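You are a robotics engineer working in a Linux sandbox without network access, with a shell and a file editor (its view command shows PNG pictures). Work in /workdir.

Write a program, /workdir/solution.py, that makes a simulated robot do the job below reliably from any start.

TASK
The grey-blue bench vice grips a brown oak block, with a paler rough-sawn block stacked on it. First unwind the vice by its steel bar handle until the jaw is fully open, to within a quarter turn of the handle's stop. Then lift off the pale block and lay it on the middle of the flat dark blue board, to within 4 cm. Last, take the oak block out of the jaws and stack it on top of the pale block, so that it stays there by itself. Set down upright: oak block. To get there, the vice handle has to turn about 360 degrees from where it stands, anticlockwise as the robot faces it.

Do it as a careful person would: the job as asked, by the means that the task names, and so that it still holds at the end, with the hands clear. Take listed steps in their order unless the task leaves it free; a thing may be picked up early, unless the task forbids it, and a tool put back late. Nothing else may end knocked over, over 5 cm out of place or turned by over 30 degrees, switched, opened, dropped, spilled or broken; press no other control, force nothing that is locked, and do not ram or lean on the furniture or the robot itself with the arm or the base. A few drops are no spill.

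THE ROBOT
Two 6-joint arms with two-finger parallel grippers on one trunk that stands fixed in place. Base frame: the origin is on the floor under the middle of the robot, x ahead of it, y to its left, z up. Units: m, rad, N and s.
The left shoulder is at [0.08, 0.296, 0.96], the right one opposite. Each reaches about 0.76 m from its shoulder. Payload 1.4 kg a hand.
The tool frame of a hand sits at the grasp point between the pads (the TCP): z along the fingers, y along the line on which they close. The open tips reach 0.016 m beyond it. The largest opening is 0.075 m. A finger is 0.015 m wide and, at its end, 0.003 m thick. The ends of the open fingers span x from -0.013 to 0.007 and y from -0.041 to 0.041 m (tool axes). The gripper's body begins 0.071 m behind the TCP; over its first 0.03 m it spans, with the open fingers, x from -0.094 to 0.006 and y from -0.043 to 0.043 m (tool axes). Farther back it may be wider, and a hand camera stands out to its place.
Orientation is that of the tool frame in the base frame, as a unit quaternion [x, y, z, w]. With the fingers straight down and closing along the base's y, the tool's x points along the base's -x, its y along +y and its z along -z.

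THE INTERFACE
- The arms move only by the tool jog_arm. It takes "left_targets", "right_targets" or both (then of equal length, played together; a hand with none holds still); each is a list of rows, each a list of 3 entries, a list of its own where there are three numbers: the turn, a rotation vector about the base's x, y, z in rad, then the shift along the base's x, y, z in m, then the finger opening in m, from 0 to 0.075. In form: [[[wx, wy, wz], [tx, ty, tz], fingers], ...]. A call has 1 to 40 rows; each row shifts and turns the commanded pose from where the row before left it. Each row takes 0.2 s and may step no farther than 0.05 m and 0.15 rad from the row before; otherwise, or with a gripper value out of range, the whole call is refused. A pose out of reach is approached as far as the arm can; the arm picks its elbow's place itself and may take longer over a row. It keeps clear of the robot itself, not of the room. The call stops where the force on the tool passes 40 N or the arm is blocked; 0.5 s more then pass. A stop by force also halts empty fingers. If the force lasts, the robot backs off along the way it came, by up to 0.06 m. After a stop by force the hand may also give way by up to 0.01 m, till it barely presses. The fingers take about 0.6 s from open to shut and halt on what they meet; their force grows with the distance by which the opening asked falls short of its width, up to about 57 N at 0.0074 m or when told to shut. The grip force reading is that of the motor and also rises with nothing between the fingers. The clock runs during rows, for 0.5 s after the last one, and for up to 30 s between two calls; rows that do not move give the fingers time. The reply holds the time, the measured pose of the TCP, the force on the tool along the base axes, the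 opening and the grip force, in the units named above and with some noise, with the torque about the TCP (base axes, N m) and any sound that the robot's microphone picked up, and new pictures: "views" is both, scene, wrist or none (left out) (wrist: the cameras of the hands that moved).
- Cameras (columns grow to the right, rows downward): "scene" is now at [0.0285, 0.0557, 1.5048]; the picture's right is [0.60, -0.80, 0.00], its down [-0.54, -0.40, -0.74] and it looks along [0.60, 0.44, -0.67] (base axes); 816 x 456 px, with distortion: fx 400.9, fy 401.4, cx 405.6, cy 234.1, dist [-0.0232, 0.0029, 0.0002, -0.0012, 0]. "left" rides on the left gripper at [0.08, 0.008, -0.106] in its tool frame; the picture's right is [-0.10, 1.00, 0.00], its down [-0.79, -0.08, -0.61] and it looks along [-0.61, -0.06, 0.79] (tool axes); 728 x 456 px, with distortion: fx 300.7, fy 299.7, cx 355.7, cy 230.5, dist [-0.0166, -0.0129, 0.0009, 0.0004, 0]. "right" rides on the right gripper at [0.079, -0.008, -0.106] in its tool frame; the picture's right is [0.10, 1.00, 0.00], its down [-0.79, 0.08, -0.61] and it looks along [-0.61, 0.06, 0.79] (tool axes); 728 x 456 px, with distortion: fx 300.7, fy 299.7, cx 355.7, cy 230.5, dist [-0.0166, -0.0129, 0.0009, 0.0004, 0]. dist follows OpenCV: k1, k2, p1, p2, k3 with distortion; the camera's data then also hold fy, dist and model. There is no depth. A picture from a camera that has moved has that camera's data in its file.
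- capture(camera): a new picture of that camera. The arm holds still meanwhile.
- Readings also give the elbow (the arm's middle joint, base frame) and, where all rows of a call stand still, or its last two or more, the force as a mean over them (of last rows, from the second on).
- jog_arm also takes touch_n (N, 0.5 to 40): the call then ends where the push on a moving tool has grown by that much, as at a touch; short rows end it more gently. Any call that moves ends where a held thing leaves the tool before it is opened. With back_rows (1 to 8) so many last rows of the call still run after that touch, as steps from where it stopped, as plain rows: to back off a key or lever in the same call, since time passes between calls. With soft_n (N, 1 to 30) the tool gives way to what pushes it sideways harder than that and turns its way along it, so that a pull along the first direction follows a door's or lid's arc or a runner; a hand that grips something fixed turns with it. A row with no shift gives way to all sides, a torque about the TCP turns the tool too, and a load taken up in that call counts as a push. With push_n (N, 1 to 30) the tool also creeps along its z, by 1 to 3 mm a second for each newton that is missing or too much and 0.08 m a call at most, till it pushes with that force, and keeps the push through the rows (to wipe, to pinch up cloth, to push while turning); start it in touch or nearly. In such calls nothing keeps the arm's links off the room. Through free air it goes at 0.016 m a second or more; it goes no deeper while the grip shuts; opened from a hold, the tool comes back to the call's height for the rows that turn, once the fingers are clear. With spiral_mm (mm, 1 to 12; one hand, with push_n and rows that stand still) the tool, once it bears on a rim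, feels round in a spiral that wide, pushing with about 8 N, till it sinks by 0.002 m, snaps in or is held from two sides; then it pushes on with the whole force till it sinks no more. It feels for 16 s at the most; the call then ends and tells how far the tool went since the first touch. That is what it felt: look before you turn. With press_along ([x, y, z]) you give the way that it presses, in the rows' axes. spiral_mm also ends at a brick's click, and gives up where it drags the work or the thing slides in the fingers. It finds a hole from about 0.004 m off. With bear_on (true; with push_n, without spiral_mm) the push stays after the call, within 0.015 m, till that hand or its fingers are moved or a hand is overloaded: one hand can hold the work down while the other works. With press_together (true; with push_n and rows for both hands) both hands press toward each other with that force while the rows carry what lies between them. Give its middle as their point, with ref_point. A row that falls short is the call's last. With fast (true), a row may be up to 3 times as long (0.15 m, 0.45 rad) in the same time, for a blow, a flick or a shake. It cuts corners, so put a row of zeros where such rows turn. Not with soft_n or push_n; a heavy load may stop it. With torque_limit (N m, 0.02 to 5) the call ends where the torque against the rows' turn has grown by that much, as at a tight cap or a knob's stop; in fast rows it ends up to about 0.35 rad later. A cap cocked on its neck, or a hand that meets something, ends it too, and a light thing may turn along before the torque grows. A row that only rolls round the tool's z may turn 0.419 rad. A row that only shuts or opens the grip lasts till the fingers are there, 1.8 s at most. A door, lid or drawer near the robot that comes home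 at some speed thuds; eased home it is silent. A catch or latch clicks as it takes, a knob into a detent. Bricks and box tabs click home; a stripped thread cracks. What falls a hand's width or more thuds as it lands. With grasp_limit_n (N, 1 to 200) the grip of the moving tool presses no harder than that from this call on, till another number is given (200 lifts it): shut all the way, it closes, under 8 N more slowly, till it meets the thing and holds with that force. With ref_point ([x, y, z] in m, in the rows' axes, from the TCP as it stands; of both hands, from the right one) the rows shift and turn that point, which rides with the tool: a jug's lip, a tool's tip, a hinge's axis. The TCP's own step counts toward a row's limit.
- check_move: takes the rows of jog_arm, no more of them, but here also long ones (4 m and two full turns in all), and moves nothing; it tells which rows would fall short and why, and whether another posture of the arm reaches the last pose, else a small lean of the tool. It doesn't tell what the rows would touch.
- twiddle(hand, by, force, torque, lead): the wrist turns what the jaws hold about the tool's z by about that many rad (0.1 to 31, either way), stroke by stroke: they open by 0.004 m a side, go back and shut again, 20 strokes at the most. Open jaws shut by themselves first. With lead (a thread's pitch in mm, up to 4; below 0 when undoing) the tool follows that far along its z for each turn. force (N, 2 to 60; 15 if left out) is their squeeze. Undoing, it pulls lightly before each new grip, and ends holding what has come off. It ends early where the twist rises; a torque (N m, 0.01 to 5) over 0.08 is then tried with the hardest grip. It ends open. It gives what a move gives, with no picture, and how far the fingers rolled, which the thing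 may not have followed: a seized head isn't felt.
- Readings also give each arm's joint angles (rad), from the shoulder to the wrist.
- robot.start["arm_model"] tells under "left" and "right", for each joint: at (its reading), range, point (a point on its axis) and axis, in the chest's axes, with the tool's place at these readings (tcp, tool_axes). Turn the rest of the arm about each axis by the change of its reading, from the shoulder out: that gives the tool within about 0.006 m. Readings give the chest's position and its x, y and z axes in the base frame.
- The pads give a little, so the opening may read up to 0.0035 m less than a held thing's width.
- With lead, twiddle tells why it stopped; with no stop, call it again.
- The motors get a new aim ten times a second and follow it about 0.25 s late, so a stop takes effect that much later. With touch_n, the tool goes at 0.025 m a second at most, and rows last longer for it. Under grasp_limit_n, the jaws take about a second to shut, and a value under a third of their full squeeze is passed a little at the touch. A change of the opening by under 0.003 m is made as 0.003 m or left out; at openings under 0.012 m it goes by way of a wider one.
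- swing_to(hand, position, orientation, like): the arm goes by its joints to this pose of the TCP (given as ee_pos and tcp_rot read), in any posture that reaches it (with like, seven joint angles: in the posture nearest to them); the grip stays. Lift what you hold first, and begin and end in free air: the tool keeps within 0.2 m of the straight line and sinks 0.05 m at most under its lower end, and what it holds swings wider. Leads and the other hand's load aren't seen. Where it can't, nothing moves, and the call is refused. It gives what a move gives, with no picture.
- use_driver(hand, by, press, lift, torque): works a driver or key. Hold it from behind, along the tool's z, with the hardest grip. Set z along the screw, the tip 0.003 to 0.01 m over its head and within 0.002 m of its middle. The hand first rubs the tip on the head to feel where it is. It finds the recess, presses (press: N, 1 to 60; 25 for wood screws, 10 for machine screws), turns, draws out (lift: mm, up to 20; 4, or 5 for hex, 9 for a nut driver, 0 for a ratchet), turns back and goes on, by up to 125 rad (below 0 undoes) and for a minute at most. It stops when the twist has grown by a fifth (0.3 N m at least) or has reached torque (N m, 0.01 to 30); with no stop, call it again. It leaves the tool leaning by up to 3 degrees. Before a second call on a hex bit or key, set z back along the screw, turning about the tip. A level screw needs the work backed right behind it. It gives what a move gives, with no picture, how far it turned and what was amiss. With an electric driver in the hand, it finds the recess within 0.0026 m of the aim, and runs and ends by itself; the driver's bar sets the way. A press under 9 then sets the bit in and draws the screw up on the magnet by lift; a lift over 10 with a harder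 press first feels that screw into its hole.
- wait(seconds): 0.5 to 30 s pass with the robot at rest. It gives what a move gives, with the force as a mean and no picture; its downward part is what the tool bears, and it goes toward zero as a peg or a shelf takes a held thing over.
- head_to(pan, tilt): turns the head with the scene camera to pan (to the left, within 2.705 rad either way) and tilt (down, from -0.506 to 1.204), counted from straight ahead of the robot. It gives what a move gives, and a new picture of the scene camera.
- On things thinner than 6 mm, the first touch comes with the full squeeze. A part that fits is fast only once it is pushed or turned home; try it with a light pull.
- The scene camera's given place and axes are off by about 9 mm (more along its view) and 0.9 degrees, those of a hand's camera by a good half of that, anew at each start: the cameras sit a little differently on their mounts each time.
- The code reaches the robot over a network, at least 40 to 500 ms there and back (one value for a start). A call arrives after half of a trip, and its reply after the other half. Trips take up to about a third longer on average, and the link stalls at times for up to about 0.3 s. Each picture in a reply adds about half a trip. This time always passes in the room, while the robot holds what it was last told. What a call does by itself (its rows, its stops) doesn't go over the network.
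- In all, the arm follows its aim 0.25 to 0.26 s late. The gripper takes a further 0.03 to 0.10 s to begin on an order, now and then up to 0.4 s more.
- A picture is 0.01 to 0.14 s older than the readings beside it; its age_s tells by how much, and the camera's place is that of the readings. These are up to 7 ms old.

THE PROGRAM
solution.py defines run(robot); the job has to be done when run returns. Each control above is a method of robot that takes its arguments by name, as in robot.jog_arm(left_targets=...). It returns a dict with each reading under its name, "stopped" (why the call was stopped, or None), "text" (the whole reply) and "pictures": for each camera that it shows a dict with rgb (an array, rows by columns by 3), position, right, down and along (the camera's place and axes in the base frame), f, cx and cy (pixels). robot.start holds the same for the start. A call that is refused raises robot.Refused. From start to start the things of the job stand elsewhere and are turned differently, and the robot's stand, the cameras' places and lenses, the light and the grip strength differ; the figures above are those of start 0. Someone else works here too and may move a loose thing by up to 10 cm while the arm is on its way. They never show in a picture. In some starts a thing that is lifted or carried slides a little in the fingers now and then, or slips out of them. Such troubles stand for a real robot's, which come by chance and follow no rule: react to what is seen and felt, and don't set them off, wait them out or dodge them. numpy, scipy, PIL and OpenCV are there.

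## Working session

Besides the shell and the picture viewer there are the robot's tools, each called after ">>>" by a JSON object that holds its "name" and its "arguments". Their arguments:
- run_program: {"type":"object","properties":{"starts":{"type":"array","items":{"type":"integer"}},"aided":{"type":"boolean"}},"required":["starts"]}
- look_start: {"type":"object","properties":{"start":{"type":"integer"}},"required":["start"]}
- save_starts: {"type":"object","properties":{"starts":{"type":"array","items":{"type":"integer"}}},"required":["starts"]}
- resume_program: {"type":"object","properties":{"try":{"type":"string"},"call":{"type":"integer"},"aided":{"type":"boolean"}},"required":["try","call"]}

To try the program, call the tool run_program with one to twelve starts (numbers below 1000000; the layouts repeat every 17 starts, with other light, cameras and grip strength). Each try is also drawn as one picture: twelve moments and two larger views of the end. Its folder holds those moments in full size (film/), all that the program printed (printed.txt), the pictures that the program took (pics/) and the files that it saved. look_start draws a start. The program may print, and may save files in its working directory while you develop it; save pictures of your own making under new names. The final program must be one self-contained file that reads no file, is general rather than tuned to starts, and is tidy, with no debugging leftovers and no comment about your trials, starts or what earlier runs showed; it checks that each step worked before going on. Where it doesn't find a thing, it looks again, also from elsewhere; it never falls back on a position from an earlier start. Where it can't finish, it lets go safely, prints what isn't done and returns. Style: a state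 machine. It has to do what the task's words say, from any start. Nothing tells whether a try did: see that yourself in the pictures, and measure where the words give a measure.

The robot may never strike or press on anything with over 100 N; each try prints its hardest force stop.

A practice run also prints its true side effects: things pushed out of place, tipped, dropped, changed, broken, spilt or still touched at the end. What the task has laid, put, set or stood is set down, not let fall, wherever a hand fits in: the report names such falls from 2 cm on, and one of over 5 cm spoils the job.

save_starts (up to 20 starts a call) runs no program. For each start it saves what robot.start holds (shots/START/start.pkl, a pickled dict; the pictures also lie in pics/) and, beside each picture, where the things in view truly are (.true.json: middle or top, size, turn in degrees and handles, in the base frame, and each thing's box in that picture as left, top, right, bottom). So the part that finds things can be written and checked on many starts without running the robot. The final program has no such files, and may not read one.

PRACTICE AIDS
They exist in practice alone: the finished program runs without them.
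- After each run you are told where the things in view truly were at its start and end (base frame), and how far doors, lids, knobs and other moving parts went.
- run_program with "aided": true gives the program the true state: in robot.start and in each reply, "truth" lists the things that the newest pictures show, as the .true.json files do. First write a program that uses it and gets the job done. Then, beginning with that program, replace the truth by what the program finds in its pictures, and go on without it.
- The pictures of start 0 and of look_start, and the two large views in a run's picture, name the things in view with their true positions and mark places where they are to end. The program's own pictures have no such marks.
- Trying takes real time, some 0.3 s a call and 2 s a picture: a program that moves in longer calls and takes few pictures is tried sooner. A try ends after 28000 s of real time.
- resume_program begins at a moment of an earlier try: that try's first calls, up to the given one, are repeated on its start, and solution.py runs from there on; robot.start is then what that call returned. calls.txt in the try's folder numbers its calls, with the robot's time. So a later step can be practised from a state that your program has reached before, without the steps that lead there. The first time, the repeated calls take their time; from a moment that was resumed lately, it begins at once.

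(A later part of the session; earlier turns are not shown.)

```bash
cd /workdir && cat src/6_*.py
```

```text
# ---------------------------------------------------------------- planning grips and ways

AMPLE = 0.02
LIFT = 0.03
PULL_OUT = 0.028


def arm_balls(arm, tools, width):
    """Centres and radii of the spheres of the hand, and of those of the links, at these tool poses."""
    hand, frames = hand_balls(width), forward(arm.side, arm.joints(tools)[0])[1]
    links = np.concatenate([apply(frame, balls[:, :3]) for frame, balls in zip(frames, LINK_BALLS)], -2)
    return (apply(tools, hand[:, :3]), hand[:, 3]), (links, np.concatenate(LINK_BALLS)[:, 3])


def gaps(points, solids):
    return np.min([solid.distance(points) for solid in solids], 0)


def ease(arm, tools, width, obstacles, leeway=0.0):
    """The lesser (m, up to AMPLE) of the arm's spare reach and its gap to the obstacles at each tool pose.

    The nearer to the fingertips, the better the hand's place is known, and the more a gap counts.
    """
    result = np.minimum(arm.joints(tools)[1] + leeway, AMPLE)
    within = np.flatnonzero(result > 0)
    counts = np.interp(hand_balls(width)[:, 2], (-0.1, -0.05, -0.005), (1.0, 2.0, 4.0))
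    for some in np.array_split(within, 1 + len(within) // 2000):
        (hand, hand_radii), (links, link_radii) = arm_balls(arm, tools[some], width)
        room, middles = (gaps(links, obstacles) - link_radii).min(1), hand.mean(1)
        for solid in obstacles:
            near = solid.distance(middles) < 0.17
            room[near] = np.minimum(room[near], ((solid.distance(hand[near]) - hand_radii) * counts).min(1))
        result[some] = np.minimum(result[some], room)
    return result


def free_way(arm, goal, obstacles):
    """Poses that take the empty hand to the goal by its joints, round the obstacles."""
    ends = np.array([arm.joints(arm.aim)[0], arm.joints(goal)[0]])

    def curves(bends, count):
        t = np.linspace(0, 1, count)[:, None]
        bow = 6.75 * t * (1 - t) * ((1 - t) * bends[:, None, :6] + t * bends[:, None, 6:])
        return np.clip(ends[0] + t * (ends[1] - ends[0]) + bow, JOINT_LOW, JOINT_HIGH)

    def judge(bends, count=28):
        tools = arm.at_joints(curves(bends, count))
        (hand, hand_radii), (links, link_radii) = arm_balls(arm, tools, arm.opening)
        centres = np.concatenate([hand, links], -2)
        room = gaps(centres, obstacles) - np.r_[hand_radii, link_radii]
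        wanted = np.minimum(0.04, np.min([room[:, [k]] + 0.25 * np.linalg.norm(centres - centres[:, [k]], axis=-1)
                                          for k in (0, -1)], 0))
        lack = np.maximum(wanted - room, 0).max(-1)
        length = np.linalg.norm(np.diff(centres, axis=1), axis=-1).sum(1).mean(-1)
        return lack.max(1), 30 * lack.max(1) + 30 * lack.mean(1) + length + 0.05 * np.linalg.norm(bends, axis=1)

    random, crowd = np.random.default_rng(0), np.zeros((1, 12))
    for size in (0.4, 0.3, 0.2, 0.15, 0.1, 0.1, 0.05, 0.05) if judge(crowd)[0][0] > 0.004 else ():
        children = crowd[random.integers(len(crowd), size=60)]
        crowd = np.concatenate([crowd, children + size * random.normal(size=(60, 12)) * random.random((60, 1))])
        crowd = crowd[np.argsort(judge(crowd)[1])[:6]]
    if judge(crowd[:1], 80)[0][0] > 0.03:
        raise Trouble(f"there is no free way for the {arm.side} arm")
    tools = arm.at_joints(curves(crowd[:1], 200)[0])
    return paced(tools, 0.035, 0.13)


def paced(poses, step, turn):
    """Poses along a finely sampled way, at most about a step or a turn apart and closer near its ends."""
    cost = np.maximum(np.linalg.norm(np.diff(place_of(poses), axis=0), axis=1) / step,
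                      np.linalg.norm(spin_between(poses[:-1], poses[1:]), axis=1) / turn)
    run = np.r_[0.0, np.cumsum(cost)]
    t = np.linspace(0, 1, 3 + int(1.25 * run[-1]))[1:]
    return poses[np.minimum(np.searchsorted(run, run[-1] * (t - 0.25 * np.sin(2 * np.pi * t) / (2 * np.pi))), len(cost))]


@dataclass
class Grips:
    """Tool poses in a block's frame, the poses from which the hand comes to them, and how poorly they hold."""
    tools: np.ndarray
    standoffs: np.ndarray
    costs: np.ndarray


def end_grips(name):
    """Grips across a block's width from its -x end, nearer or farther from its middle, flat or steep."""
    heights = {"pale": (0.004, 0.011), "oak": (0.004, 0.018)}[name]
    depths = {"pale": (0.0, 0.025, 0.045, 0.056, 0.064, 0.072), "oak": (0.0, 0.03, 0.053, 0.065)}[name]
    depth, height, pitch = grid(depths, heights, rad(np.r_[0:50:5, 50:81:10])).T
    tools = pose(np.c_[-depth, 0 * depth, height], pointing(0.0, pitch))
    hand = hand_balls(OPEN)
    fits = (SHAPES[name].distance(apply(tools, hand[:, :3])) - hand[:, 3]).min(1) > 0.008
    backs = tools[:, None] @ pose(grid([0.0], [0.0], -np.arange(0.05, 0.15, 0.005)))
    clear = SHAPES[name].distance(apply(backs, [(0.007, 0, 0.016)])[..., 0, :]) > 0.028
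    costs = WEIGHTS[name] * (0.03 * depth + 0.2 * np.maximum(depth - 0.055, 0)) + 0.1 * height + 0.004 * abs(pitch - 0.8)
    return Grips(tools[fits], backs[np.arange(len(tools)), clear.argmax(1)][fits], costs[fits])


GRIPS = {name: end_grips(name) for name in WEIGHTS}


def access(arm, world, name, places, rise=LIFT):
    """The ease of taking or leaving a block at each of these places with each of its grips."""
    grips, obstacles = GRIPS[name], world.obstacles(name)
    tools, standoffs = places[:, None] @ grips.tools, places[:, None] @ grips.standoffs
    stages = ((tools, 0.0), (shifted(tools, rise * UP), 0.003), (standoffs, 0.02),
              (shifted(tools, place_of(standoffs - tools) / 2), 0.015))
    result = np.minimum(np.min([arm.joints(stage)[1] + leeway for stage, leeway in stages], 0), AMPLE)
    for stage, leeway in stages:
        left = result > 0
        result[left] = np.minimum(result[left], ease(arm, stage[left], OPEN, obstacles, leeway))
    return result


def worth(eases):
    """What an ease is worth: 0 when it is ample, ever less as it shrinks, and -1 when it is gone."""
    return np.where(eases > 0.001, 0.4 * AMPLE * (1 - (AMPLE + 0.002) / (np.abs(eases) + 0.002)), -1.0)


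def outline(name):
    half = SHAPES[name].half
    return grid(np.linspace(-1, 1, 9), (-1, 1), (-1, 1)) * half


def both_ways(places):
    return np.concatenate([places, places @ flat((0, 0, 0), np.pi)])


def either_way(worths):
    """For places listed both ways round, the better worth of each pair."""
    return np.tile(worths.reshape(2, -1).max(0), 2)


def goals(world, name, purpose):
    """Places for a block on the board, on the pale block or aside, and what each falls short of the ideal."""
    height = SHAPES[name].half[2]
    if purpose == "lay":
        yaw, short = grid(rad(np.arange(0, 180, 6)), (0.0, 0.01, -0.01, 0.02, -0.02, 0.027, -0.027)).T
        middle = place_of(world.places["board"]) + (SHAPES["board"].half[2] + height) * UP
        places, costs = flat(middle, yaw) @ pose(np.outer(short, (1, 0, 0))), 0.3 * np.abs(short)
    elif purpose == "stack":
        skew, short = grid(rad([0, 6, -6, 12, -12]), (0.0, 0.01, -0.01, 0.02, -0.02, 0.03, -0.03)).T
        seats = flat(np.outer(short, (1, 0, 0)) + (SHAPES["pale"].half[2] + height) * UP, skew)
        places, costs = world.places["pale"] @ seats, 0.25 * np.abs(short) + 0.02 * np.abs(skew)
    else:
        depths = (-0.04, -0.02, 0.0, 0.02, 0.05, 0.09, 0.13, 0.18)
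        u, v, yaw = grid(depths, np.arange(-0.21, 0.33, 0.03), rad(np.arange(0, 180, 15))).T
        places = flat(np.c_[u, v, 0 * u + height], yaw)
        places = world.vice @ places[apply(places, outline(name))[..., 0].min(1) > BENCH_EDGE - 0.012]
        corners = apply(places, outline(name))
        room = np.minimum(gaps(corners, world.solids(name, "board") + moved(OFF_LIMITS, world.vice)),
                          gaps(corners, [world.solid("board")]) + 0.015).min(1)
        travel = np.linalg.norm(place_of(places - world.places[name]), axis=1)
        places, costs = places[room > 0.025], (0.1 * np.maximum(0.07 - room, 0) + 0.01 * travel)[room > 0.025]
    return both_ways(places), np.tile(costs, 2)


@dataclass
class Move:
    """An arm takes a block from start to goal with one of its grips; held is the tool's pose in the block's frame."""
    name: str
    arm: Arm
    start: np.ndarray
    grip: int
    goal: np.ndarray
    purpose: str

    def __post_init__(self):
        self.held, self.standoff = GRIPS[self.name].tools[self.grip], GRIPS[self.name].standoffs[self.grip]


def starts(world, name):
    """Where a block is to be gripped, and how high it must rise; from the jaws it is first drawn part way out."""
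    if not world.in_jaws(name):
        return both_ways(world.places[name][None]), LIFT
    middle = world.vice @ shifted(SEATS[name], (-jaw_travel(world.turned) / 2, 0, 0))
    return both_ways(middle[None]) @ pose((-PULL_OUT, 0, 0)), 0.055


def best_moves(world, arms, name, places):
    """For each of these places the worth of the best move of a block there, and its arm, start and grip."""
    froms, rise = starts(world, name)
    table = []
    for arm in arms:
        taking = worth(access(arm, world, name, froms, rise)) - GRIPS[name].costs
        leaving = worth(access(arm, world, name, places)) if taking.max() > -0.5 else np.full((len(places), 1), -1.0)
        table.append(taking[None] + leaving[:, None])
    table = np.stack(table, 1)
    choice = np.unravel_index(table.reshape(len(places), -1).argmax(1), table.shape[1:])
    return table.max((1, 2, 3)), [(arms[a], froms[s], g) for a, s, g in zip(*choice)]


def stacking_worth(world, arms, places):
    """How well the oak block could be stacked on the pale block, were that at each of these places."""
    seats = places @ pose((0, 0, SHAPES["pale"].half[2] + SHAPES["oak"].half[2]))
    later = World(world.vice)
    later.turned, later.places = world.turned, {name: world.places[name] for name in ("oak", "board")}
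    shifts = (0.0, 0.015, -0.015, 0.03, -0.03)
    worths = [best_moves(later, arms, "oak", seats @ pose((shift, 0, 0)))[0] - 0.25 * abs(shift) for shift in shifts]
    return np.maximum(either_way(np.max(worths, 0)), -0.15)


def onward_worth(world, arm, name, spots, places, costs):
    """For each spot the worth of the arm's best move of a block from there to one of the places."""
    leaving = (worth(access(arm, world, name, places)) - costs[:, None]).max(0)
    if leaving.max() < -0.5:
        return np.full(len(spots), -1.0)
    return either_way((worth(access(arm, world, name, spots)) - GRIPS[name].costs + leaving).max(1))


def priced_goals(world, arms, name, purpose):
    places, costs = goals(world, name, purpose)
    if purpose == "lay":
        costs = costs - stacking_worth(world, arms, places)
    return places, costs - costs.min()


def plan_move(world, arms, name, purpose):
    """The next move of a block toward its goal: straight there, or to a spot on the bench for a better grip."""
    places, costs = priced_goals(world, arms, name, purpose)
    worths, choices = best_moves(world, arms, name, places)
    options = list(zip(worths - costs, choices, places, [purpose] * len(places)))
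    if purpose != "aside" and (worths - costs).max() < -0.01:
        spots, crowding = goals(world, name, "aside")
        worths, choices = best_moves(world, arms, name, spots)
        onward = np.max([onward_worth(world, arm, name, spots, places, costs) for arm in arms], 0)
        on_bench = world.places[name][2, 3] < world.vice[2, 3] + SHAPES[name].half[2] + 0.03
        onward = onward if on_bench else np.maximum(onward, -0.2)
        options += zip(worths - crowding + onward - 0.005, choices, spots, ["aside"] * len(spots))
    best, best_worth = None, -0.5
    for merit, (arm, start, grip), goal, aim in sorted(options, key=lambda option: -option[0])[:25]:
        if merit > best_worth:
            move = Move(name, arm, start, grip, goal, aim)
            merit += carrying_way(world, move, shifted(start, LIFT * UP))[0] / 2
            if merit > best_worth + 0.001:
                best, best_worth = move, merit
    return best


def new_goal(world, arms, move):
    """Give a block that is in the hand the best goal that its grip allows, or else a spot aside."""
    for purpose in (move.purpose, "aside"):
        places, costs = priced_goals(world, arms, move.name, purpose)
        worths = worth(access(move.arm, world, move.name, places)[:, move.grip]) - costs
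        if worths.max() > -0.5:
            move.goal, move.purpose = places[worths.argmax()], purpose
            return
    raise Trouble(f"there is no place within reach for the {move.name} block")


def carrying_way(world, move, start):
    """The worth of the best way, low and clear of things, for a held block to just over its goal, and its corners."""
    hover, obstacles = shifted(move.goal, LIFT * UP), world.obstacles(move.name)
    back = -unit((start @ move.held)[:3, 2] * (1, 1, 0))
    best_worth, best = -2.0, None
    for rise, draw, share in product((0.0, 0.02, 0.04, 0.06), (0.0, 0.04, 0.08, 0.12), (0.0, 0.35, 0.7, 1.0)):
        out = shifted(start, rise * UP + draw * back)
        over = nudged(out, share * step_between(out, hover) * (1, 1, 0, 1, 1, 1))
        over[2, 3] = max(over[2, 3], hover[2, 3])
        blocks = polyline([start, out, over, hover], 0.015, 0.08)
        away = np.min([np.linalg.norm(place_of(blocks - end), axis=1) for end in (start, hover)], 0)
        room = gaps(apply(blocks, outline(move.name)), obstacles).min(1) + np.maximum(0.02 - 0.15 * away, 0)
        easy = np.minimum(ease(move.arm, blocks @ move.held, BLOCK_WIDTH, obstacles, 0.008), 0.75 * room).min()
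        merit = worth(easy) - 0.04 * rise - 0.01 * draw - 0.001 * share
        if merit > best_worth:
            best_worth, best = merit, [start, out, over, hover]
    return best_worth, best
```

```bash
cd /workdir && cat src/7_*.py
```

```text
# ---------------------------------------------------------------- the job

EXPECTED_TURN = rad(360)
WRIST_ROLL = rad(105)
SUPPORTS = {"lay": "board", "stack": "pale"}
MOST_STEPS, MOST_TROUBLES = 70, 10


class State(Enum):
    SURVEY = auto()
    UNWIND = auto()
    ASSESS = auto()
    PICK = auto()
    CARRY = auto()
    PLACE = auto()
    RECOVER = auto()
    GIVE_UP = auto()
    END = auto()


class Job:
    """The state machine. Each state checks its own result and names the next state, or raises Trouble."""

    def __init__(self, robot):
        self.link = Link(robot)
        self.arms = [Arm(self.link, side) for side in ARM_BASE]
        self.world = self.move = self.busy = None
        self.undone = ["unwind the vice", "lay the pale block on the board", "stack the oak block on it"]
        self.troubles = []

    def run(self):
        state = State.SURVEY
        for step in range(MOST_STEPS + 1):
            if step == MOST_STEPS or len(self.troubles) >= MOST_TROUBLES:
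                state = State.GIVE_UP
            state = self.step(state)
            if state is State.END:
                break

    def step(self, state):
        try:
            return getattr(self, state.name.lower())()
        except Trouble as trouble:
            self.troubles.append(str(trouble))
            print(f"{state.name.lower()}: {trouble}")
            return State.RECOVER if self.world else State.GIVE_UP

    # ------------------------------------------------------------ states

    def survey(self):
        """Find the vice, take the arms out of the view and look at the bench."""
        vice = find_vice(self.link.view("scene", self.link.readings["pictures"]["scene"]))
        for pan in (0.0, 0.7, -0.7, 0.3):
            if vice is None:
                vice = find_vice(self.look(pan, 0.75))
        if vice is None:
            raise Trouble("the vice is not to be seen")
        self.world = World(vice)
        self.share_bias((BENCH_HEIGHT - vice[2, 3]) * UP)
        self.park()
        view = self.face_bench()
        self.world.refit_vice(view)
        self.share_bias((BENCH_HEIGHT - self.world.vice[2, 3]) * UP)
        self.world.locate(view, "board")
        return State.UNWIND

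    def unwind(self):
        """One stroke of the handle by its hub; strokes follow each other until the stop is felt."""
        world = self.world
        arm = self.busy = max(self.arms, key=lambda arm: self.stroke_ease(arm))
        self.travel(arm, self.hub_grip(self.first_roll(), 0.05))
        self.take_bearings(arm)
        roll = self.first_roll()
        arm.move(self.hub_grip(roll, 0.03))
        arm.settle()
        arm.move(self.hub_grip(roll), 0.01)
        arm.settle()
        arm.hold(opening=0.0)
        if not arm.grips(HUB_WIDTH):
            raise Trouble("the fingers missed the handle's hub")
        before = self.roll_of(arm)
        rolls = np.linspace(roll, -WRIST_ROLL, 2 + int((roll + WRIST_ROLL) / 0.1))[1:]
        stopped = arm.follow([self.hub_grip(to, jaw_travel(roll - to)) for to in rolls], torque_limit=1.0)
        turned = before - self.roll_of(arm)
        world.turned, world.slant = world.turned + turned, world.slant + turned
        self.let_go(arm, 0.05)
        if stopped and world.turned < EXPECTED_TURN - rad(60):
            raise Trouble(f"the handle stuck after {np.degrees(world.turned):.0f} degrees: {stopped}")
        world.unwound = bool(stopped)
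        self.undone = self.undone[world.unwound:]
        return State.ASSESS if world.unwound else State.UNWIND

    def assess(self):
        """With the hands out of the view, see where everything is and choose the next move."""
        world = self.world
        self.park()
        view = self.link.view("scene")
        for name in ("board", "oak", "pale"):
            self.find(name, view)
        world.slant += world.slant_error(view, pose(), rad(np.arange(-45, 46, 5)))
        laid = world.rests_on("pale", "board") and np.linalg.norm(world.offset("pale", "board")[:2]) < 0.03
        stacked = world.rests_on("oak", "pale")
        self.undone = ["lay the pale block on the board"] * (not laid) + ["stack the oak block on it"] * (not stacked)
        if not self.undone:
            print("The vice is open, the pale block lies on the board and the oak block stands on it.")
            return State.END
        name, purpose = ("oak", "stack") if laid else ("oak", "aside") if stacked else ("pale", "lay")
        self.move = plan_move(world, self.arms, name, purpose)
        if self.move is None:
            raise Trouble(f"no grip on the {name} block gets it to its place")
        return State.PICK

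    def pick(self):
        """Go to the block, see that it is still there, grip it and lift it."""
        world, move = self.world, self.move
        arm = self.busy = move.arm
        self.travel(arm, move.start @ move.standoff)
        self.link.view("scene")
        self.take_bearings(arm, move.name)
        seen = min(both_ways(world.places[move.name][None]), key=lambda way: np.abs(way - move.start).sum())
        pull = place_of(inverse(seen) @ move.start)[0] if world.in_jaws(move.name) else 0.0
        place = seen @ pose((pull, 0, 0))
        arm.move(place @ move.standoff)
        arm.settle()
        self.grip(arm, place @ move.held)
        if pull < -0.008:
            arm.move(move.start @ pose((pull, 0, 0)) @ move.held, 0.006)
            arm.settle()
            self.let_go(arm, 0.0)
            place = move.start
            self.grip(arm, place @ move.held)
        arm.load_point = place_of(inverse(move.held))
        del world.places[move.name]
        arm.hold(4, weight=WEIGHTS[move.name])
        arm.move(shifted(arm.aim, LIFT * UP), 0.006)
        arm.settle(0.005)
        self.check_held()
        return State.CARRY

    def carry(self):
        """Take the block to just over its goal; if what it is to rest on has been moved, follow that."""
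        world, move, arm = self.world, self.move, self.move.arm
        merit, corners = carrying_way(world, move, arm.aim @ inverse(move.held))
        if merit < -0.5:
            raise Trouble(f"there is no free way for the {move.name} block")
        arm.run(paced(polyline([arm.aim, *(corner @ move.held for corner in corners)], 0.002, 0.01), 0.016, 0.07))
        arm.settle()
        self.check_held()
        self.link.view(arm.side)
        view = self.link.view("scene")
        self.see_held(view)
        support = SUPPORTS.get(move.purpose)
        seen = world.search(view, support) if support else None
        if seen is not None and apart(seen, world.places[support]) > 0.015:
            world.places[support] = seen
            new_goal(world, self.arms, move)
            return State.CARRY
        return State.PLACE

    def place(self):
        """Line the block up over its goal, set it down, see that it is there and let go."""
        world, move, arm = self.world, self.move, self.move.arm
        tolerance = {"stack": (0.015, 0.006), "lay": (0.012, 0.012), "aside": (0.1, 0.1)}[move.purpose]
        for last in (False, False, True):
            arm.move(shifted(move.goal, LIFT * UP) @ move.held, 0.008)
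            arm.settle()
            self.check_held()
            arm.move(move.goal @ move.held, 0.005)
            self.set_down(arm)
            self.link.view(arm.side)
            self.see_held(self.link.view("scene"), resting=True)
            miss = place_of(inverse(move.goal) @ world.places[move.name])
            if last or (np.abs(miss[:2]) < tolerance).all():
                break
            arm.hold(4, weight=WEIGHTS[move.name])
            arm.move(shifted(arm.aim, 0.02 * UP), 0.006)
        self.let_go(arm, np.linalg.norm(place_of(move.standoff - GRIPS[move.name].tools[move.grip])))
        return State.ASSESS

    def recover(self):
        self.free_hand()
        return State.ASSESS if self.world.unwound else State.UNWIND

    def give_up(self):
        for action in (self.free_hand, self.park) if self.world else ():
            try:
                action()
            except Trouble as trouble:
                print(f"give_up: {trouble}")
        print("Not done: " + "; ".join(self.undone) + ".")
        return State.END

    # ------------------------------------------------------------ looking

    def look(self, pan, tilt):
        reply = self.link.call("head_to", pan=float(pan), tilt=float(np.clip(tilt, 0.0, 1.2)))
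        return self.link.view("scene", reply["pictures"]["scene"])

    def face_bench(self, aside=0.0):
        way = apply(self.world.vice, [(0.1, 0.1 + aside, 0.03)])[0] - (0.0, 0.0, 1.5)
        return self.look(np.arctan2(way[1], way[0]), np.arctan2(-way[2], np.hypot(way[0], way[1])))

    def find(self, name, view):
        if self.world.locate(view, name):
            return
        found = any(self.world.locate(self.face_bench(aside), name) for aside in (0.25, -0.25))
        self.face_bench()
        if not found:
            raise Trouble(f"the {name} piece is not to be seen")

    def share_bias(self, shift):
        """Most of the bias comes from the head's camera, and so holds for an arm that has not measured its own."""
        for arm in self.arms:
            if not arm.sighted:
                arm.rebias(np.r_[shift, 0.0, 0.0, 0.0])

    def take_bearings(self, arm, name=None):
        """Learn from the hand's camera where the hand is among the things, and where exactly its target is."""
        world, view, read = self.world, self.link.view(arm.side), self.link.tool(arm.side)
        motion = read @ inverse(arm.tool)
        whole = fit(view, moved(world.solids(), motion), place_of(read), [0.01] * 3 + [0.05] * 3, (), (8, 4, 2))
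        motion = whole.motion @ motion
        if whole.found < 0.3:
            raise Trouble(f"the {arm.side} hand's camera does not show what is expected")
        if name:
            guess, others = motion @ world.places[name], moved(world.solids(name), motion)
            place, near = best_fit(view, [SHAPES[name]], [guess], (0.004, 0.004, 0.002, 0.01, 0.01, 0.03), others, (4, 2))
            other, far = best_fit(view, [SHAPES[name]], [guess], (0.03, 0.03, 0.002, 0.01, 0.01, 0.15), others, (8, 4, 2))
            if near.found < 0.3 or (far.merit > near.merit + 0.08 and apart(place, other) > 0.015):
                raise Trouble(f"the {name} block is not where it was")
            world.places[name] = level(inverse(motion) @ place)
        else:
            error = world.slant_error(view, motion, rad(np.arange(-40, 41, 2)))
            world.turned, world.slant = world.turned + error * (world.turned > 0), world.slant + error
        arm.rebias(step_between(inverse(motion) @ read, read))
        arm.sighted = True
        self.share_bias(arm.bias[:3])

    def see_held(self, view, resting=False):
        """Measure how the block lies in the hand."""
        world, move = self.world, self.move
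        guess = move.arm.tool @ inverse(move.held)
        spread = (0.01, 0.01, 0.006, 0.04, 0.04, 0.05)
        if resting:
            guess, spread = flat((*place_of(guess)[:2], move.goal[2, 3]), heading(guess)), (0.008, 0.008, 0.002, 0.02, 0.02, 0.04)
        place, best = best_fit(view, [SHAPES[move.name]], [guess], spread, world.solids(move.name))
        world.places[move.name] = place if best.merit > 0.3 else guess
        move.held = inverse(world.places[move.name]) @ move.arm.tool

    # ------------------------------------------------------------ moving

    def travel(self, arm, goal):
        others = [solid for other in self.arms if other is not arm for solid in arm_solids(other.side, other.tool)]
        arm.come_to()
        arm.trim = np.zeros(6)
        arm.run(free_way(arm, goal, self.world.obstacles() + others))

    def park(self):
        for arm in self.arms:
            if np.abs(arm.joints(arm.aim)[0] - PARKED[arm.side]).max() > 0.15:
                self.travel(arm, arm.at_joints(PARKED[arm.side]))
        self.busy = None

    def hub_grip(self, roll, back=0.0):
        return self.world.hub() @ pose((-0.007 - back, 0, 0), pointing(0.0, 0.0, roll)) @ pose((0.005, 0, 0))

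    def first_roll(self):
        """The roll at which the bar lies between the fingers, with as much as can be of the wrist's range ahead."""
        return WRIST_ROLL - (WRIST_ROLL - np.pi / 2 + self.world.slant) % np.pi

    def roll_of(self, arm):
        turn = turn_of(inverse(self.hub_grip(0.0)) @ arm.tool)
        return np.arctan2(turn[1, 0], turn[0, 0])

    def stroke_ease(self, arm):
        rolls = np.linspace(-WRIST_ROLL, WRIST_ROLL, 9)
        return arm.joints(np.array([self.hub_grip(roll, back) for roll in rolls for back in (0.0, 0.03)]))[1].min()

    def grip(self, arm, tool):
        arm.move(tool, 0.01)
        arm.settle()
        arm.hold(opening=0.0)
        if not arm.grips(BLOCK_WIDTH):
            raise Trouble(f"the fingers closed to {arm.width:.3f} m, not on the block")

    def check_held(self):
        if not self.move.arm.grips(BLOCK_WIDTH):
            raise Trouble(f"the {self.move.name} block has left the hand")

    def set_down(self, arm, tries=5):
        """Hand the weight over to what is below, and press lightly until the hand sinks no farther."""
        arm.hold(5, weight=0.0)
        for _ in range(tries):
            height = arm.tool[2, 3]
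            arm.move(shifted(arm.aim, -0.008 * UP), 0.004)
            if height - arm.tool[2, 3] < 0.003:
                return
        raise Trouble("nothing bears the block")

    def let_go(self, arm, back):
        """Take the strain out of the arm, open the fingers and draw them straight back."""
        arm.trim, arm.weight = np.zeros(6), 0.0
        arm.run([arm.tool] * 2)
        arm.hold(opening=OPEN)
        arm.come_to()
        if back:
            arm.move(arm.aim @ pose((0, 0, -back)), 0.01)

    def free_hand(self):
        """Set down whatever the working hand still holds, and take the hand back."""
        arm, self.busy = self.busy, None
        if arm is None:
            return
        if arm.weight and arm.grips(BLOCK_WIDTH):
            self.set_down(arm, 25)
        self.let_go(arm, 0.05)


def run(robot):
    Job(robot).run()
```

```bash
cd /workdir && cat dev/harness.py dev/common.py dev/ed.py dev/show.py dev/fits.py dev/build.sh dev/plans.py; cat /tmp/f.py; ls runs runs/*
```

```text
# ================================================================ dev harness (not part of the solution)
import pickle as _pk, sys as _sys, time as _time, traceback as _tb, copy as _copy
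np.set_printoptions(precision=4, suppress=True, linewidth=200)
_LOG = {"views": [], "fits": [], "calls": [], "states": []}
_TRUE = {}
_NAMES = {"rough sawn block": "pale", "oak block": "oak", "door blank offcut": "board", "vice handle": "handle"}
_JOB = []
def _truth(rep):
    for x in rep.get("truth") or []:
        if x["name"] in _NAMES: _TRUE[_NAMES[x["name"]]] = x
def _tline():
    o = []
    for n in ("pale", "oak", "board"):
        if n in _TRUE: t = _TRUE[n]; o.append(f"{n}{t['centre']}y{t['yaw']:.0f}t{t['tilt']}")
    if "handle" in _TRUE: o.append(f"h{_TRUE['handle']['now']}")
    return " ".join(o)
_call0 = Link.call
def _call(self, control, **a):
    rep = _call0(self, control, **a); _truth(rep)
    chain = "/".join(f.name for f in _tb.extract_stack()[:-1] if f.name not in ("run", "step", "_step", "follow", "<module>", "_run0", "_view", "_run_code", "_run_module_as_main"))
    chain = "/".join(chain.split("/")[-3:])
    s = f"  #{len(_LOG['calls'])+1} {control} {chain}"
    if control == "jog_arm":
        side = "left" if "left_targets" in a else "right"; arm = [x for x in _JOB[0].arms if x.side == side][0]
        e = step_between(arm.aim, arm.tool); r = self.readings
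        s += f" {side[0]} n={len(a[side+'_targets'])} t={r['time_s']} p={place_of(arm.tool)} e={(e[:3]*1000).round()} {np.degrees(e[3:]).round()} w={arm.width} g={r[side+'_grasp_force']} F={r[side+'_ft_force']} M={r[side+'_moment']} m={arm.joints(arm.aim)[1]*1000:.0f}"
        ex = [l for l in rep["text"].split("\n") if not l.startswith(("left_", "right_", "chest", "head", "time_s", "left joints", "right joints"))]
        if ex or rep["stopped"]: s += f"\n      !! {rep['stopped']} {ex}"
    print(s)
    _LOG["calls"].append((control, a, {k: v for k, v in rep.items() if k != "pictures"}))
    return rep
Link.call = _call
_view0 = Link.view
def _view(self, camera, picture=None):
    picture = picture or self.call("capture", camera=camera)["pictures"][camera]
    v = _view0(self, camera, picture); v.id = len(_LOG["views"]); j = _JOB[0]
    _LOG["views"].append(dict(camera=camera, pic={k: x for k, x in picture.items() if k != "rgb"}, jpg=cv2.imencode(".png", picture["rgb"])[1],
        readings={k: x for k, x in self.readings.items() if k != "pictures"}, truth=_copy.deepcopy(_TRUE), call=len(_LOG["calls"]), state=_LOG["states"][-1],
        world=_copy.deepcopy(j.world.__dict__) if j.world else None, bias={a.side: a.bias.copy() for a in j.arms},
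        move={k: (x.side if k == "arm" else _copy.deepcopy(x)) for k, x in j.move.__dict__.items()} if j.move else None))
    if _TRUE: print("      truth", _tline())
    return v
Link.view = _view
_fit0 = fit
def fit(view, solids, pivot, spread, others=(), blurs=(4, 2, 1), **kw):
    f = _fit0(view, solids, pivot, spread, others, blurs, **kw)
    who = [x.name for x in _tb.extract_stack()[:-1] if x.name not in ("best_fit", "sight", "<listcomp>", "<genexpr>")][-1]
    T = f.motion @ solids[0].frame; s = f"      fit v{view.id} {who} "
    if len(solids) == 1:
        n = {"navy": "board"}.get(solids[0].colour, solids[0].colour)
        s += f"{n} {place_of(T)} y{np.degrees(heading(T)):.1f} t{np.degrees(tilt(T)):.1f}"
        if n in _TRUE: s += f" -true={((place_of(T) - _TRUE[n]['centre']) * 1000).round()}"
    d = np.r_[apply(f.motion, [pivot])[0] - pivot, spin_between(pose(), f.motion)]
    print(s + f" moved={(d[:3]*1000).round()} {np.degrees(d[3:]).round(1)} found={f.found:.2f} col={f.colour:.2f} n={f.edges} merit={f.merit:.2f}")
    _LOG["fits"].append(dict(view=view.id, who=who, solids=[x.__dict__ for x in solids], pivot=pivot, spread=spread, others=[x.__dict__ for x in others], blurs=blurs, result=f.__dict__))
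    return f
_step0 = Job.step
def _step(self, state):
    if not _JOB: _JOB.append(self)
    _LOG["states"].append(state.name); t = _time.process_time()
    print("==", state.name)
    nxt = _step0(self, state); w = self.world
    if w: print(f"   -> {nxt.name} cpu={_time.process_time()-t:.1f} turned={np.degrees(w.turned):.0f} slant={np.degrees(w.slant):.0f}", " ".join(f"{a.side[0]}bias={(a.bias[:3]*1000).round()}{np.degrees(a.bias[3:]).round(1)}" for a in self.arms))
    if nxt is State.PICK:
        m = self.move; g = m.held
        print(f"   MOVE {m.name} {m.arm.side} {m.purpose} d={-g[0,3]:.3f} h={g[2,3]:.3f} pitch={np.degrees(np.arcsin(-g[2,2])):.0f} goal={place_of(m.goal)} y{np.degrees(heading(m.goal)):.0f}")
    return nxt
Job.step = _step
_run0 = run
def run(robot):
    _truth(robot.start); _JOB.clear(); _TRUE.clear(); _truth(robot.start)
    for v in _LOG.values(): v.clear()
    try: _run0(robot)
    except Exception: _tb.print_exc(file=_sys.stdout)
    finally:
        _pk.dump(_LOG, open("log.pkl", "wb"))
        print(" " * 1500, "STATES", " ".join(s[:3] for s in _LOG["states"]), "| troubles:", [t[:60] for t in _JOB[0].troubles[:5]], len(_JOB[0].troubles), "| undone:", _JOB[0].undone)
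import sys,time,json,pickle,os; sys.path.insert(0,'/workdir/dev')
from viz import Canvas,sheet
from lay import LAY
from sol import *
np.set_printoptions(precision=3,suppress=True,linewidth=200)
def tool_of(r,h): return pose(r[h+'_ee_pos'],Rotation.from_quat(r[h+'_tcp_rot']).as_matrix())
def screens(r,cam):
    if cam!='scene': return hand_outlines(tool_of(r,cam),r[cam+'_width'],.003)
    return [c for h in ARM_BASE for c in hand_outlines(tool_of(r,h),r[h+'_width'],.008)+[s.corners(.01) for s in arm_solids(h,tool_of(r,h))]]
def start(i): return pickle.load(open(f'/workdir/shots/{i}/start.pkl','rb'))
def true_vice(i): L=LAY[i%17]; return flat(np.r_[L['oak'][:2],.9],L['yaw'])
import glob
def load(n):
    n,st=(str(n).split('_')+['*'])[:2]
    d=glob.glob(f'/workdir/runs/{int(n):03d}_start{st}')[0]; L=pickle.load(open(d+'/log.pkl','rb')); L['dir']=d; return L
def picture(V): return dict(V['pic'],rgb=cv2.imdecode(V['jpg'],cv2.IMREAD_COLOR))
class R: pass
def link_of(V):
    r=R(); r.start=V['readings']; return Link(r)
def view_of(V): return link_of(V).view(V['camera'],picture(V))
def world_of(V):
    w=World(V['world']['vice']); w.__dict__.update(V['world']); return w
def draw_solid(c,s,col=(0,255,0)):
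    from viz import boxedges
    c.edges(boxedges(-s.half,s.half),place_of(s.frame),turn_of(s.frame),col)
def canvas(V,roi=None,k=2):
    p=picture(V); p={k_:(np.array(x) if isinstance(x,list) else x) for k_,x in p.items()}
    return Canvas(p,roi,k)
def sub(path,a,b):
    path='/workdir/src/'+{'1':'1_geom','2':'2_shapes','3':'3_vision','4':'4_world','5':'5_arm','6':'6_plan','7':'7_job'}[path]+'.py' if len(path)==1 else path
    s=open(path).read(); assert s.count(a)==1,(path,s.count(a),a); open(path,'w').write(s.replace(a,b))
def between(path,a,b,new):
    path='/workdir/src/'+{'1':'1_geom','2':'2_shapes','3':'3_vision','4':'4_world','5':'5_arm','6':'6_plan','7':'7_job'}[path]+'.py' if len(path)==1 else path
    s=open(path).read(); assert s.count(a)==1,(path,s.count(a),a); i=s.index(a); j=s.index(b,i+1) if b else len(s)
    open(path,'w').write(s[:i]+new+s[j:])
import sys,glob,re
n,st=(sys.argv[1].split('_')+['*'])[:2]; n=int(n); a=int(sys.argv[2]) if len(sys.argv)>2 else 0; b=int(sys.argv[3]) if len(sys.argv)>3 else 10**6
f=glob.glob(f'/workdir/runs/{n:03d}_start{st}/printed.txt')[0]; k=0; prev=''; pend=[]
def flush():
    global pend
    if pend:
        best=sorted(pend,key=lambda l:-float(l.split('merit=')[1])); print(best[0]+(f'  (+{len(pend)-1} next {[l.split("merit=")[1] for l in best[1:3]]})' if len(pend)>1 else ''))
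    pend=[]
for l in open(f):
    l=l.rstrip(); m=re.match(r'  #(\d+)',l)
    if m: k=int(m[1])
    if not a<=k<=b: continue
    l=re.sub(r'(?<=\d)\.(?=[ \]])','',l); l=re.sub(r'\s+',' ',l).replace('[ ','[').replace(' ]',']').replace('jog_arm ','').replace('-0 ','0 ').replace('-0]','0]')
    l=re.sub(r'(\d\.\d{3})\d',r'\1',l)
    if l.startswith(' fit') and (' search ' in l or 'find_vice' in l):
        if pend and pend[0].split()[1:4]!=l.split()[1:4] and 'find_vice' not in l: flush()
        pend.append(l); continue
    flush()
    if l.startswith(' truth'):
        if l==prev: continue
        prev=l
    if '!!' in l: l=l[:150]
    if 'STATES' in l: l=l[:400]
    if '-v' not in sys.argv and re.match(r' #\d+ ',l): l=re.sub(r' g=\S+| M=\[.*?\]','',l) if 'unwind ' not in l else l
    print(l)
flush()
"""fits.py run view[:k] ... : draw the k-th fit (default last) of each view, edge points green = found"""
import sys; sys.path.insert(0,'/workdir/dev')
from common import *
def draw(V,F,k=1.25,zoom=True):
    view=view_of(V); S=moved([Solid(**s) for s in F['solids']],F['result']['motion']); O=[Solid(**s) for s in F['others']]
    T=Template(view,S,O); roi=None
    if V['camera']=='scene' and zoom:
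        P=view.pixels(np.concatenate([s.corners() for s in S])); c=P.mean(0); roi=(int(c[0]-120),int(c[1]-75),int(c[0]+120),int(c[1]+75)); k*=3.03
    c=canvas(V,roi,k)
    if len(T.points):
        off,w=T.offsets(2.0); ok=w*(np.abs(off)<1.2)>.5; U=view.pixels(T.points)
        c.dots(U[ok],(0,255,0)); c.dots(U[~ok],(255,0,0))
    cv2.putText(c.im,f"v{F['view']} {F['who']} f={F['result']['found']:.2f} c={F['result']['colour']:.2f}",(4,16),0,.55,(255,255,0),1)
    return c.im
if __name__=='__main__':
    ims=[]
    for a in sys.argv[1:]:
        if a[0]=='r': L=load(a[1:]); continue
        v,k=(a.split(':')+['-1'])[:2]; V=L['views'][int(v)]
        ims.append(canvas(V,None,1.25*728/picture(V)['rgb'].shape[1]).im if k=='n' else draw(V,[f for f in L['fits'] if f['view']==int(v)][int(k)]))
    sheet(ims,2)
#!/bin/bash
# build.sh [final]
cd /workdir/src; cat $(ls [0-9]_*.py) > /workdir/dev/sol.py
if [ "$1" = final ]; then cp /workdir/dev/sol.py /workdir/solution.py; elif [ "$1" = dev ]; then cat /workdir/dev/sol.py /workdir/dev/harness.py > /workdir/solution.py; fi
import sys; sys.path.insert(0,'/workdir/dev')
from common import *
class R: pass
def setup(i):
    r=R(); r.start=start(i); link=Link(r); arms=[Arm(link,s) for s in ARM_BASE]
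    L=LAY[i%17]; w=World(true_vice(i)); w.places['board']=flat(L['board'],L['byaw']); w.turned=2*np.pi
    return w,arms
def desc(w,m):
    g=m.grip; goal=inverse(w.vice)@m.goal; T=m.goal@g; S=m.start@g
    e0=ease(m.arm,np.array([S,m.start@m.standoff,shifted(S,LIFT*UP)]),OPEN,w.obstacles(m.name)); e1=ease(m.arm,np.array([T,m.goal@m.standoff,shifted(T,LIFT*UP)]),OPEN,w.obstacles(m.name))
    off=np.linalg.norm(place_of(m.goal-w.places['board' if m.purpose=='lay' else 'pale'])[:2]) if m.purpose!='aside' else 0
    return f"{m.name:4s} {m.arm.side:5s} {m.purpose:5s} d={abs(g[0,3]):.3f} h={g[2,3]:.3f} pitch={np.degrees(np.arcsin(-g[2,2])):.0f} goal uv={place_of(goal)[:2]} yaw={np.degrees(np.arctan2(T[1,2],T[0,2])):.0f} off={off:.3f} ease {(e0*1000).round()} {(e1*1000).round()}"
if __name__=='__main__':
  for i in map(int,sys.argv[1:]):
    w,arms=setup(i); print('layout',i)
    for name,purpose in(('pale','lay'),('oak','stack')):
        for k in range(3):
            t=time.time(); m=plan_move(w,arms,name,purpose)
            if m is None: print('   NONE',name); break
            s=desc(w,m); t1=time.time()
            wo,P=carrying_way(w,m,shifted(m.start,LIFT*UP)); s+=f' way {wo*1000:.1f} z {np.array(P)[:,2,3]}'
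            print('  ',s,f'{t1-t:.1f}s {time.time()-t1:.1f}s',flush=True); w.places[name]=m.goal
            if m.purpose!='aside': break
import sys; sys.path.insert(0,'/workdir/dev')
from common import *
ims=[]
for run,v in (('7_7',14),('7_15',27),('6',16),('6',2),('7_3',2),('7_14',2)):
    L=load(run); V=L['views'][v]; link=link_of(V); side=V['camera']; T=link.tool(side); w=link.width(side)
    view=view_of(V); c0=view.pixels(apply(T,[(0,0,.016)]))[0]
    c=canvas(V,(int(c0[0]-125),int(c0[1]-25),int(c0[0]+125),int(c0[1]+85)),3.6); c.im=(255*(c.im/255.)**.6).astype(np.uint8)
    for s in (1,-1):
        P=finger_corners(w,s)
        c.edges([(P[a],P[b]) for a,b in((0,1),(2,3),(0,2),(1,3),(0,4),(1,5),(2,6),(3,7))],place_of(T),turn_of(T))
    cv2.putText(c.im,f"{run} {side} f={V['pic']['f']:.0f} age={V['pic'].get('age_s')}",(4,16),0,.55,(255,0,0),1)
    print(run,side,place_of(inverse(T)@view.frame))
    ims.append(c.im)
sheet(ims,2)
runs:
002_start0
003_start0
004_start0
005_start0
006_start0
007_start1
007_start14
007_start15
007_start3
007_start6
007_start7

runs/002_start0:
calls.txt
film
film.png
log.pkl
pics
printed.txt
solution.py

runs/003_start0:
calls.txt
film
film.png
log.pkl
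pics
printed.txt
solution.py

runs/004_start0:
calls.txt
film
film.png
log.pkl
pics
printed.txt
solution.py

runs/005_start0:
calls.txt
film
film.png
log.pkl
pics
printed.txt
solution.py

runs/006_start0:
calls.txt
film
film.png
log.pkl
pics
printed.txt
solution.py

runs/007_start1:
calls.txt
film
film.png
log.pkl
pics
printed.txt
solution.py

runs/007_start14:
calls.txt
film
film.png
log.pkl
pics
printed.txt
solution.py

runs/007_start15:
calls.txt
film
film.png
log.pkl
pics
printed.txt
solution.py

runs/007_start3:
calls.txt
film
film.png
log.pkl
pics
printed.txt
solution.py

runs/007_start6:
calls.txt
film
film.png
log.pkl
pics
printed.txt
solution.py

runs/007_start7:
calls.txt
film
film.png
log.pkl
pics
printed.txt
solution.py
```

```bash
cd /workdir && cat dev/viz.py dev/lay.py && python /tmp/f.py
```

```text
import numpy as np, cv2, pickle, json
from kin import *
def proj(c,P):
    P=np.asarray(P,float); d=P-c['position']
    z=d@c['along']; x=d@c['right']/z; y=d@c['down']/z
    k1,k2,p1,p2,k3=c['dist']; r=x*x+y*y; g=1+r*(k1+r*(k2+r*k3))
    return np.stack([c['f']*(x*g+2*p1*x*y+p2*(r+2*x*x))+c['cx'],c['fy']*(y*g+p1*(r+2*y*y)+2*p2*x*y)+c['cy']],-1)
def boxedges(lo,hi):
    E=[]
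    for a in range(3):
        b,c=(a+1)%3,(a+2)%3
        for i in(lo[b],hi[b]):
            for j in(lo[c],hi[c]):
                p=np.zeros(3);q=np.zeros(3);p[a]=lo[a];q[a]=hi[a];p[b]=q[b]=i;p[c]=q[c]=j;E.append((p,q))
    return E
class Canvas:
    def __init__(s,c,roi=None,k=3):
        s.c=c; im=c['rgb']; 
        if roi is None: roi=(0,0,im.shape[1],im.shape[0])
        s.roi=roi; s.k=k
        M=np.array([[k,0,-k*roi[0]+(k-1)/2],[0,k,-k*roi[1]+(k-1)/2]],float)
        s.M=M; s.im=cv2.warpAffine(im,M,(int((roi[2]-roi[0])*k),int((roi[3]-roi[1])*k)),flags=cv2.INTER_CUBIC)
    def px(s,u): return np.asarray(u)@s.M[:,:2].T+s.M[:,2]
    def edges(s,E,p=np.zeros(3),R=np.eye(3),col=(0,255,0)):
        for a,b in E:
            t=np.linspace(0,1,8)[:,None]; P=(np.array(a)*(1-t)+np.array(b)*t)@R.T+p
            if ((P-s.c['position'])@s.c['along']).min()<.02: continue
            cv2.polylines(s.im,[(s.px(proj(s.c,P))*16).astype(np.int32)],False,col,1,cv2.LINE_AA,4)
    def dots(s,U,col=(255,0,0),r=1):
        for u in s.px(U): cv2.circle(s.im,tuple((u*16).astype(int)),r*16,col,-1,cv2.LINE_AA,4)
def sheet(ims,cols,path='/tmp/z.png'):
    h=max(i.shape[0] for i in ims); w=max(i.shape[1] for i in ims); rows=-(-len(ims)//cols)
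    W=np.zeros((h*rows,w*cols,3),np.uint8)
    for j,i in enumerate(ims): W[(j//cols)*h:(j//cols)*h+i.shape[0],(j%cols)*w:(j%cols)*w+i.shape[1]]=i
    cv2.imwrite(path,W[:,:,::-1])
import json,numpy as np
LAY=[]
for i in range(17):
    t={x['name']:x for x in json.load(open(f'/workdir/shots/{i}/pics/000_scene.true.json'))['things']}
    LAY.append(dict(i=i,oak=np.array(t['oak block']['centre']),pale=np.array(t['rough sawn block']['centre']),hub=np.array(t['vice handle']['centre']),yaw=np.radians(t['oak block']['yaw']-90),board=np.array(t['door blank offcut']['centre']),byaw=np.radians(t['door blank offcut']['yaw'])))
7_7 left [ 0.078  0.008 -0.104]
7_15 left [ 0.079  0.008 -0.107]
6 left [ 0.079  0.007 -0.106]
6 right [ 0.079 -0.007 -0.107]
7_3 right [ 0.08  -0.007 -0.106]
7_14 right [ 0.08  -0.007 -0.106]
```

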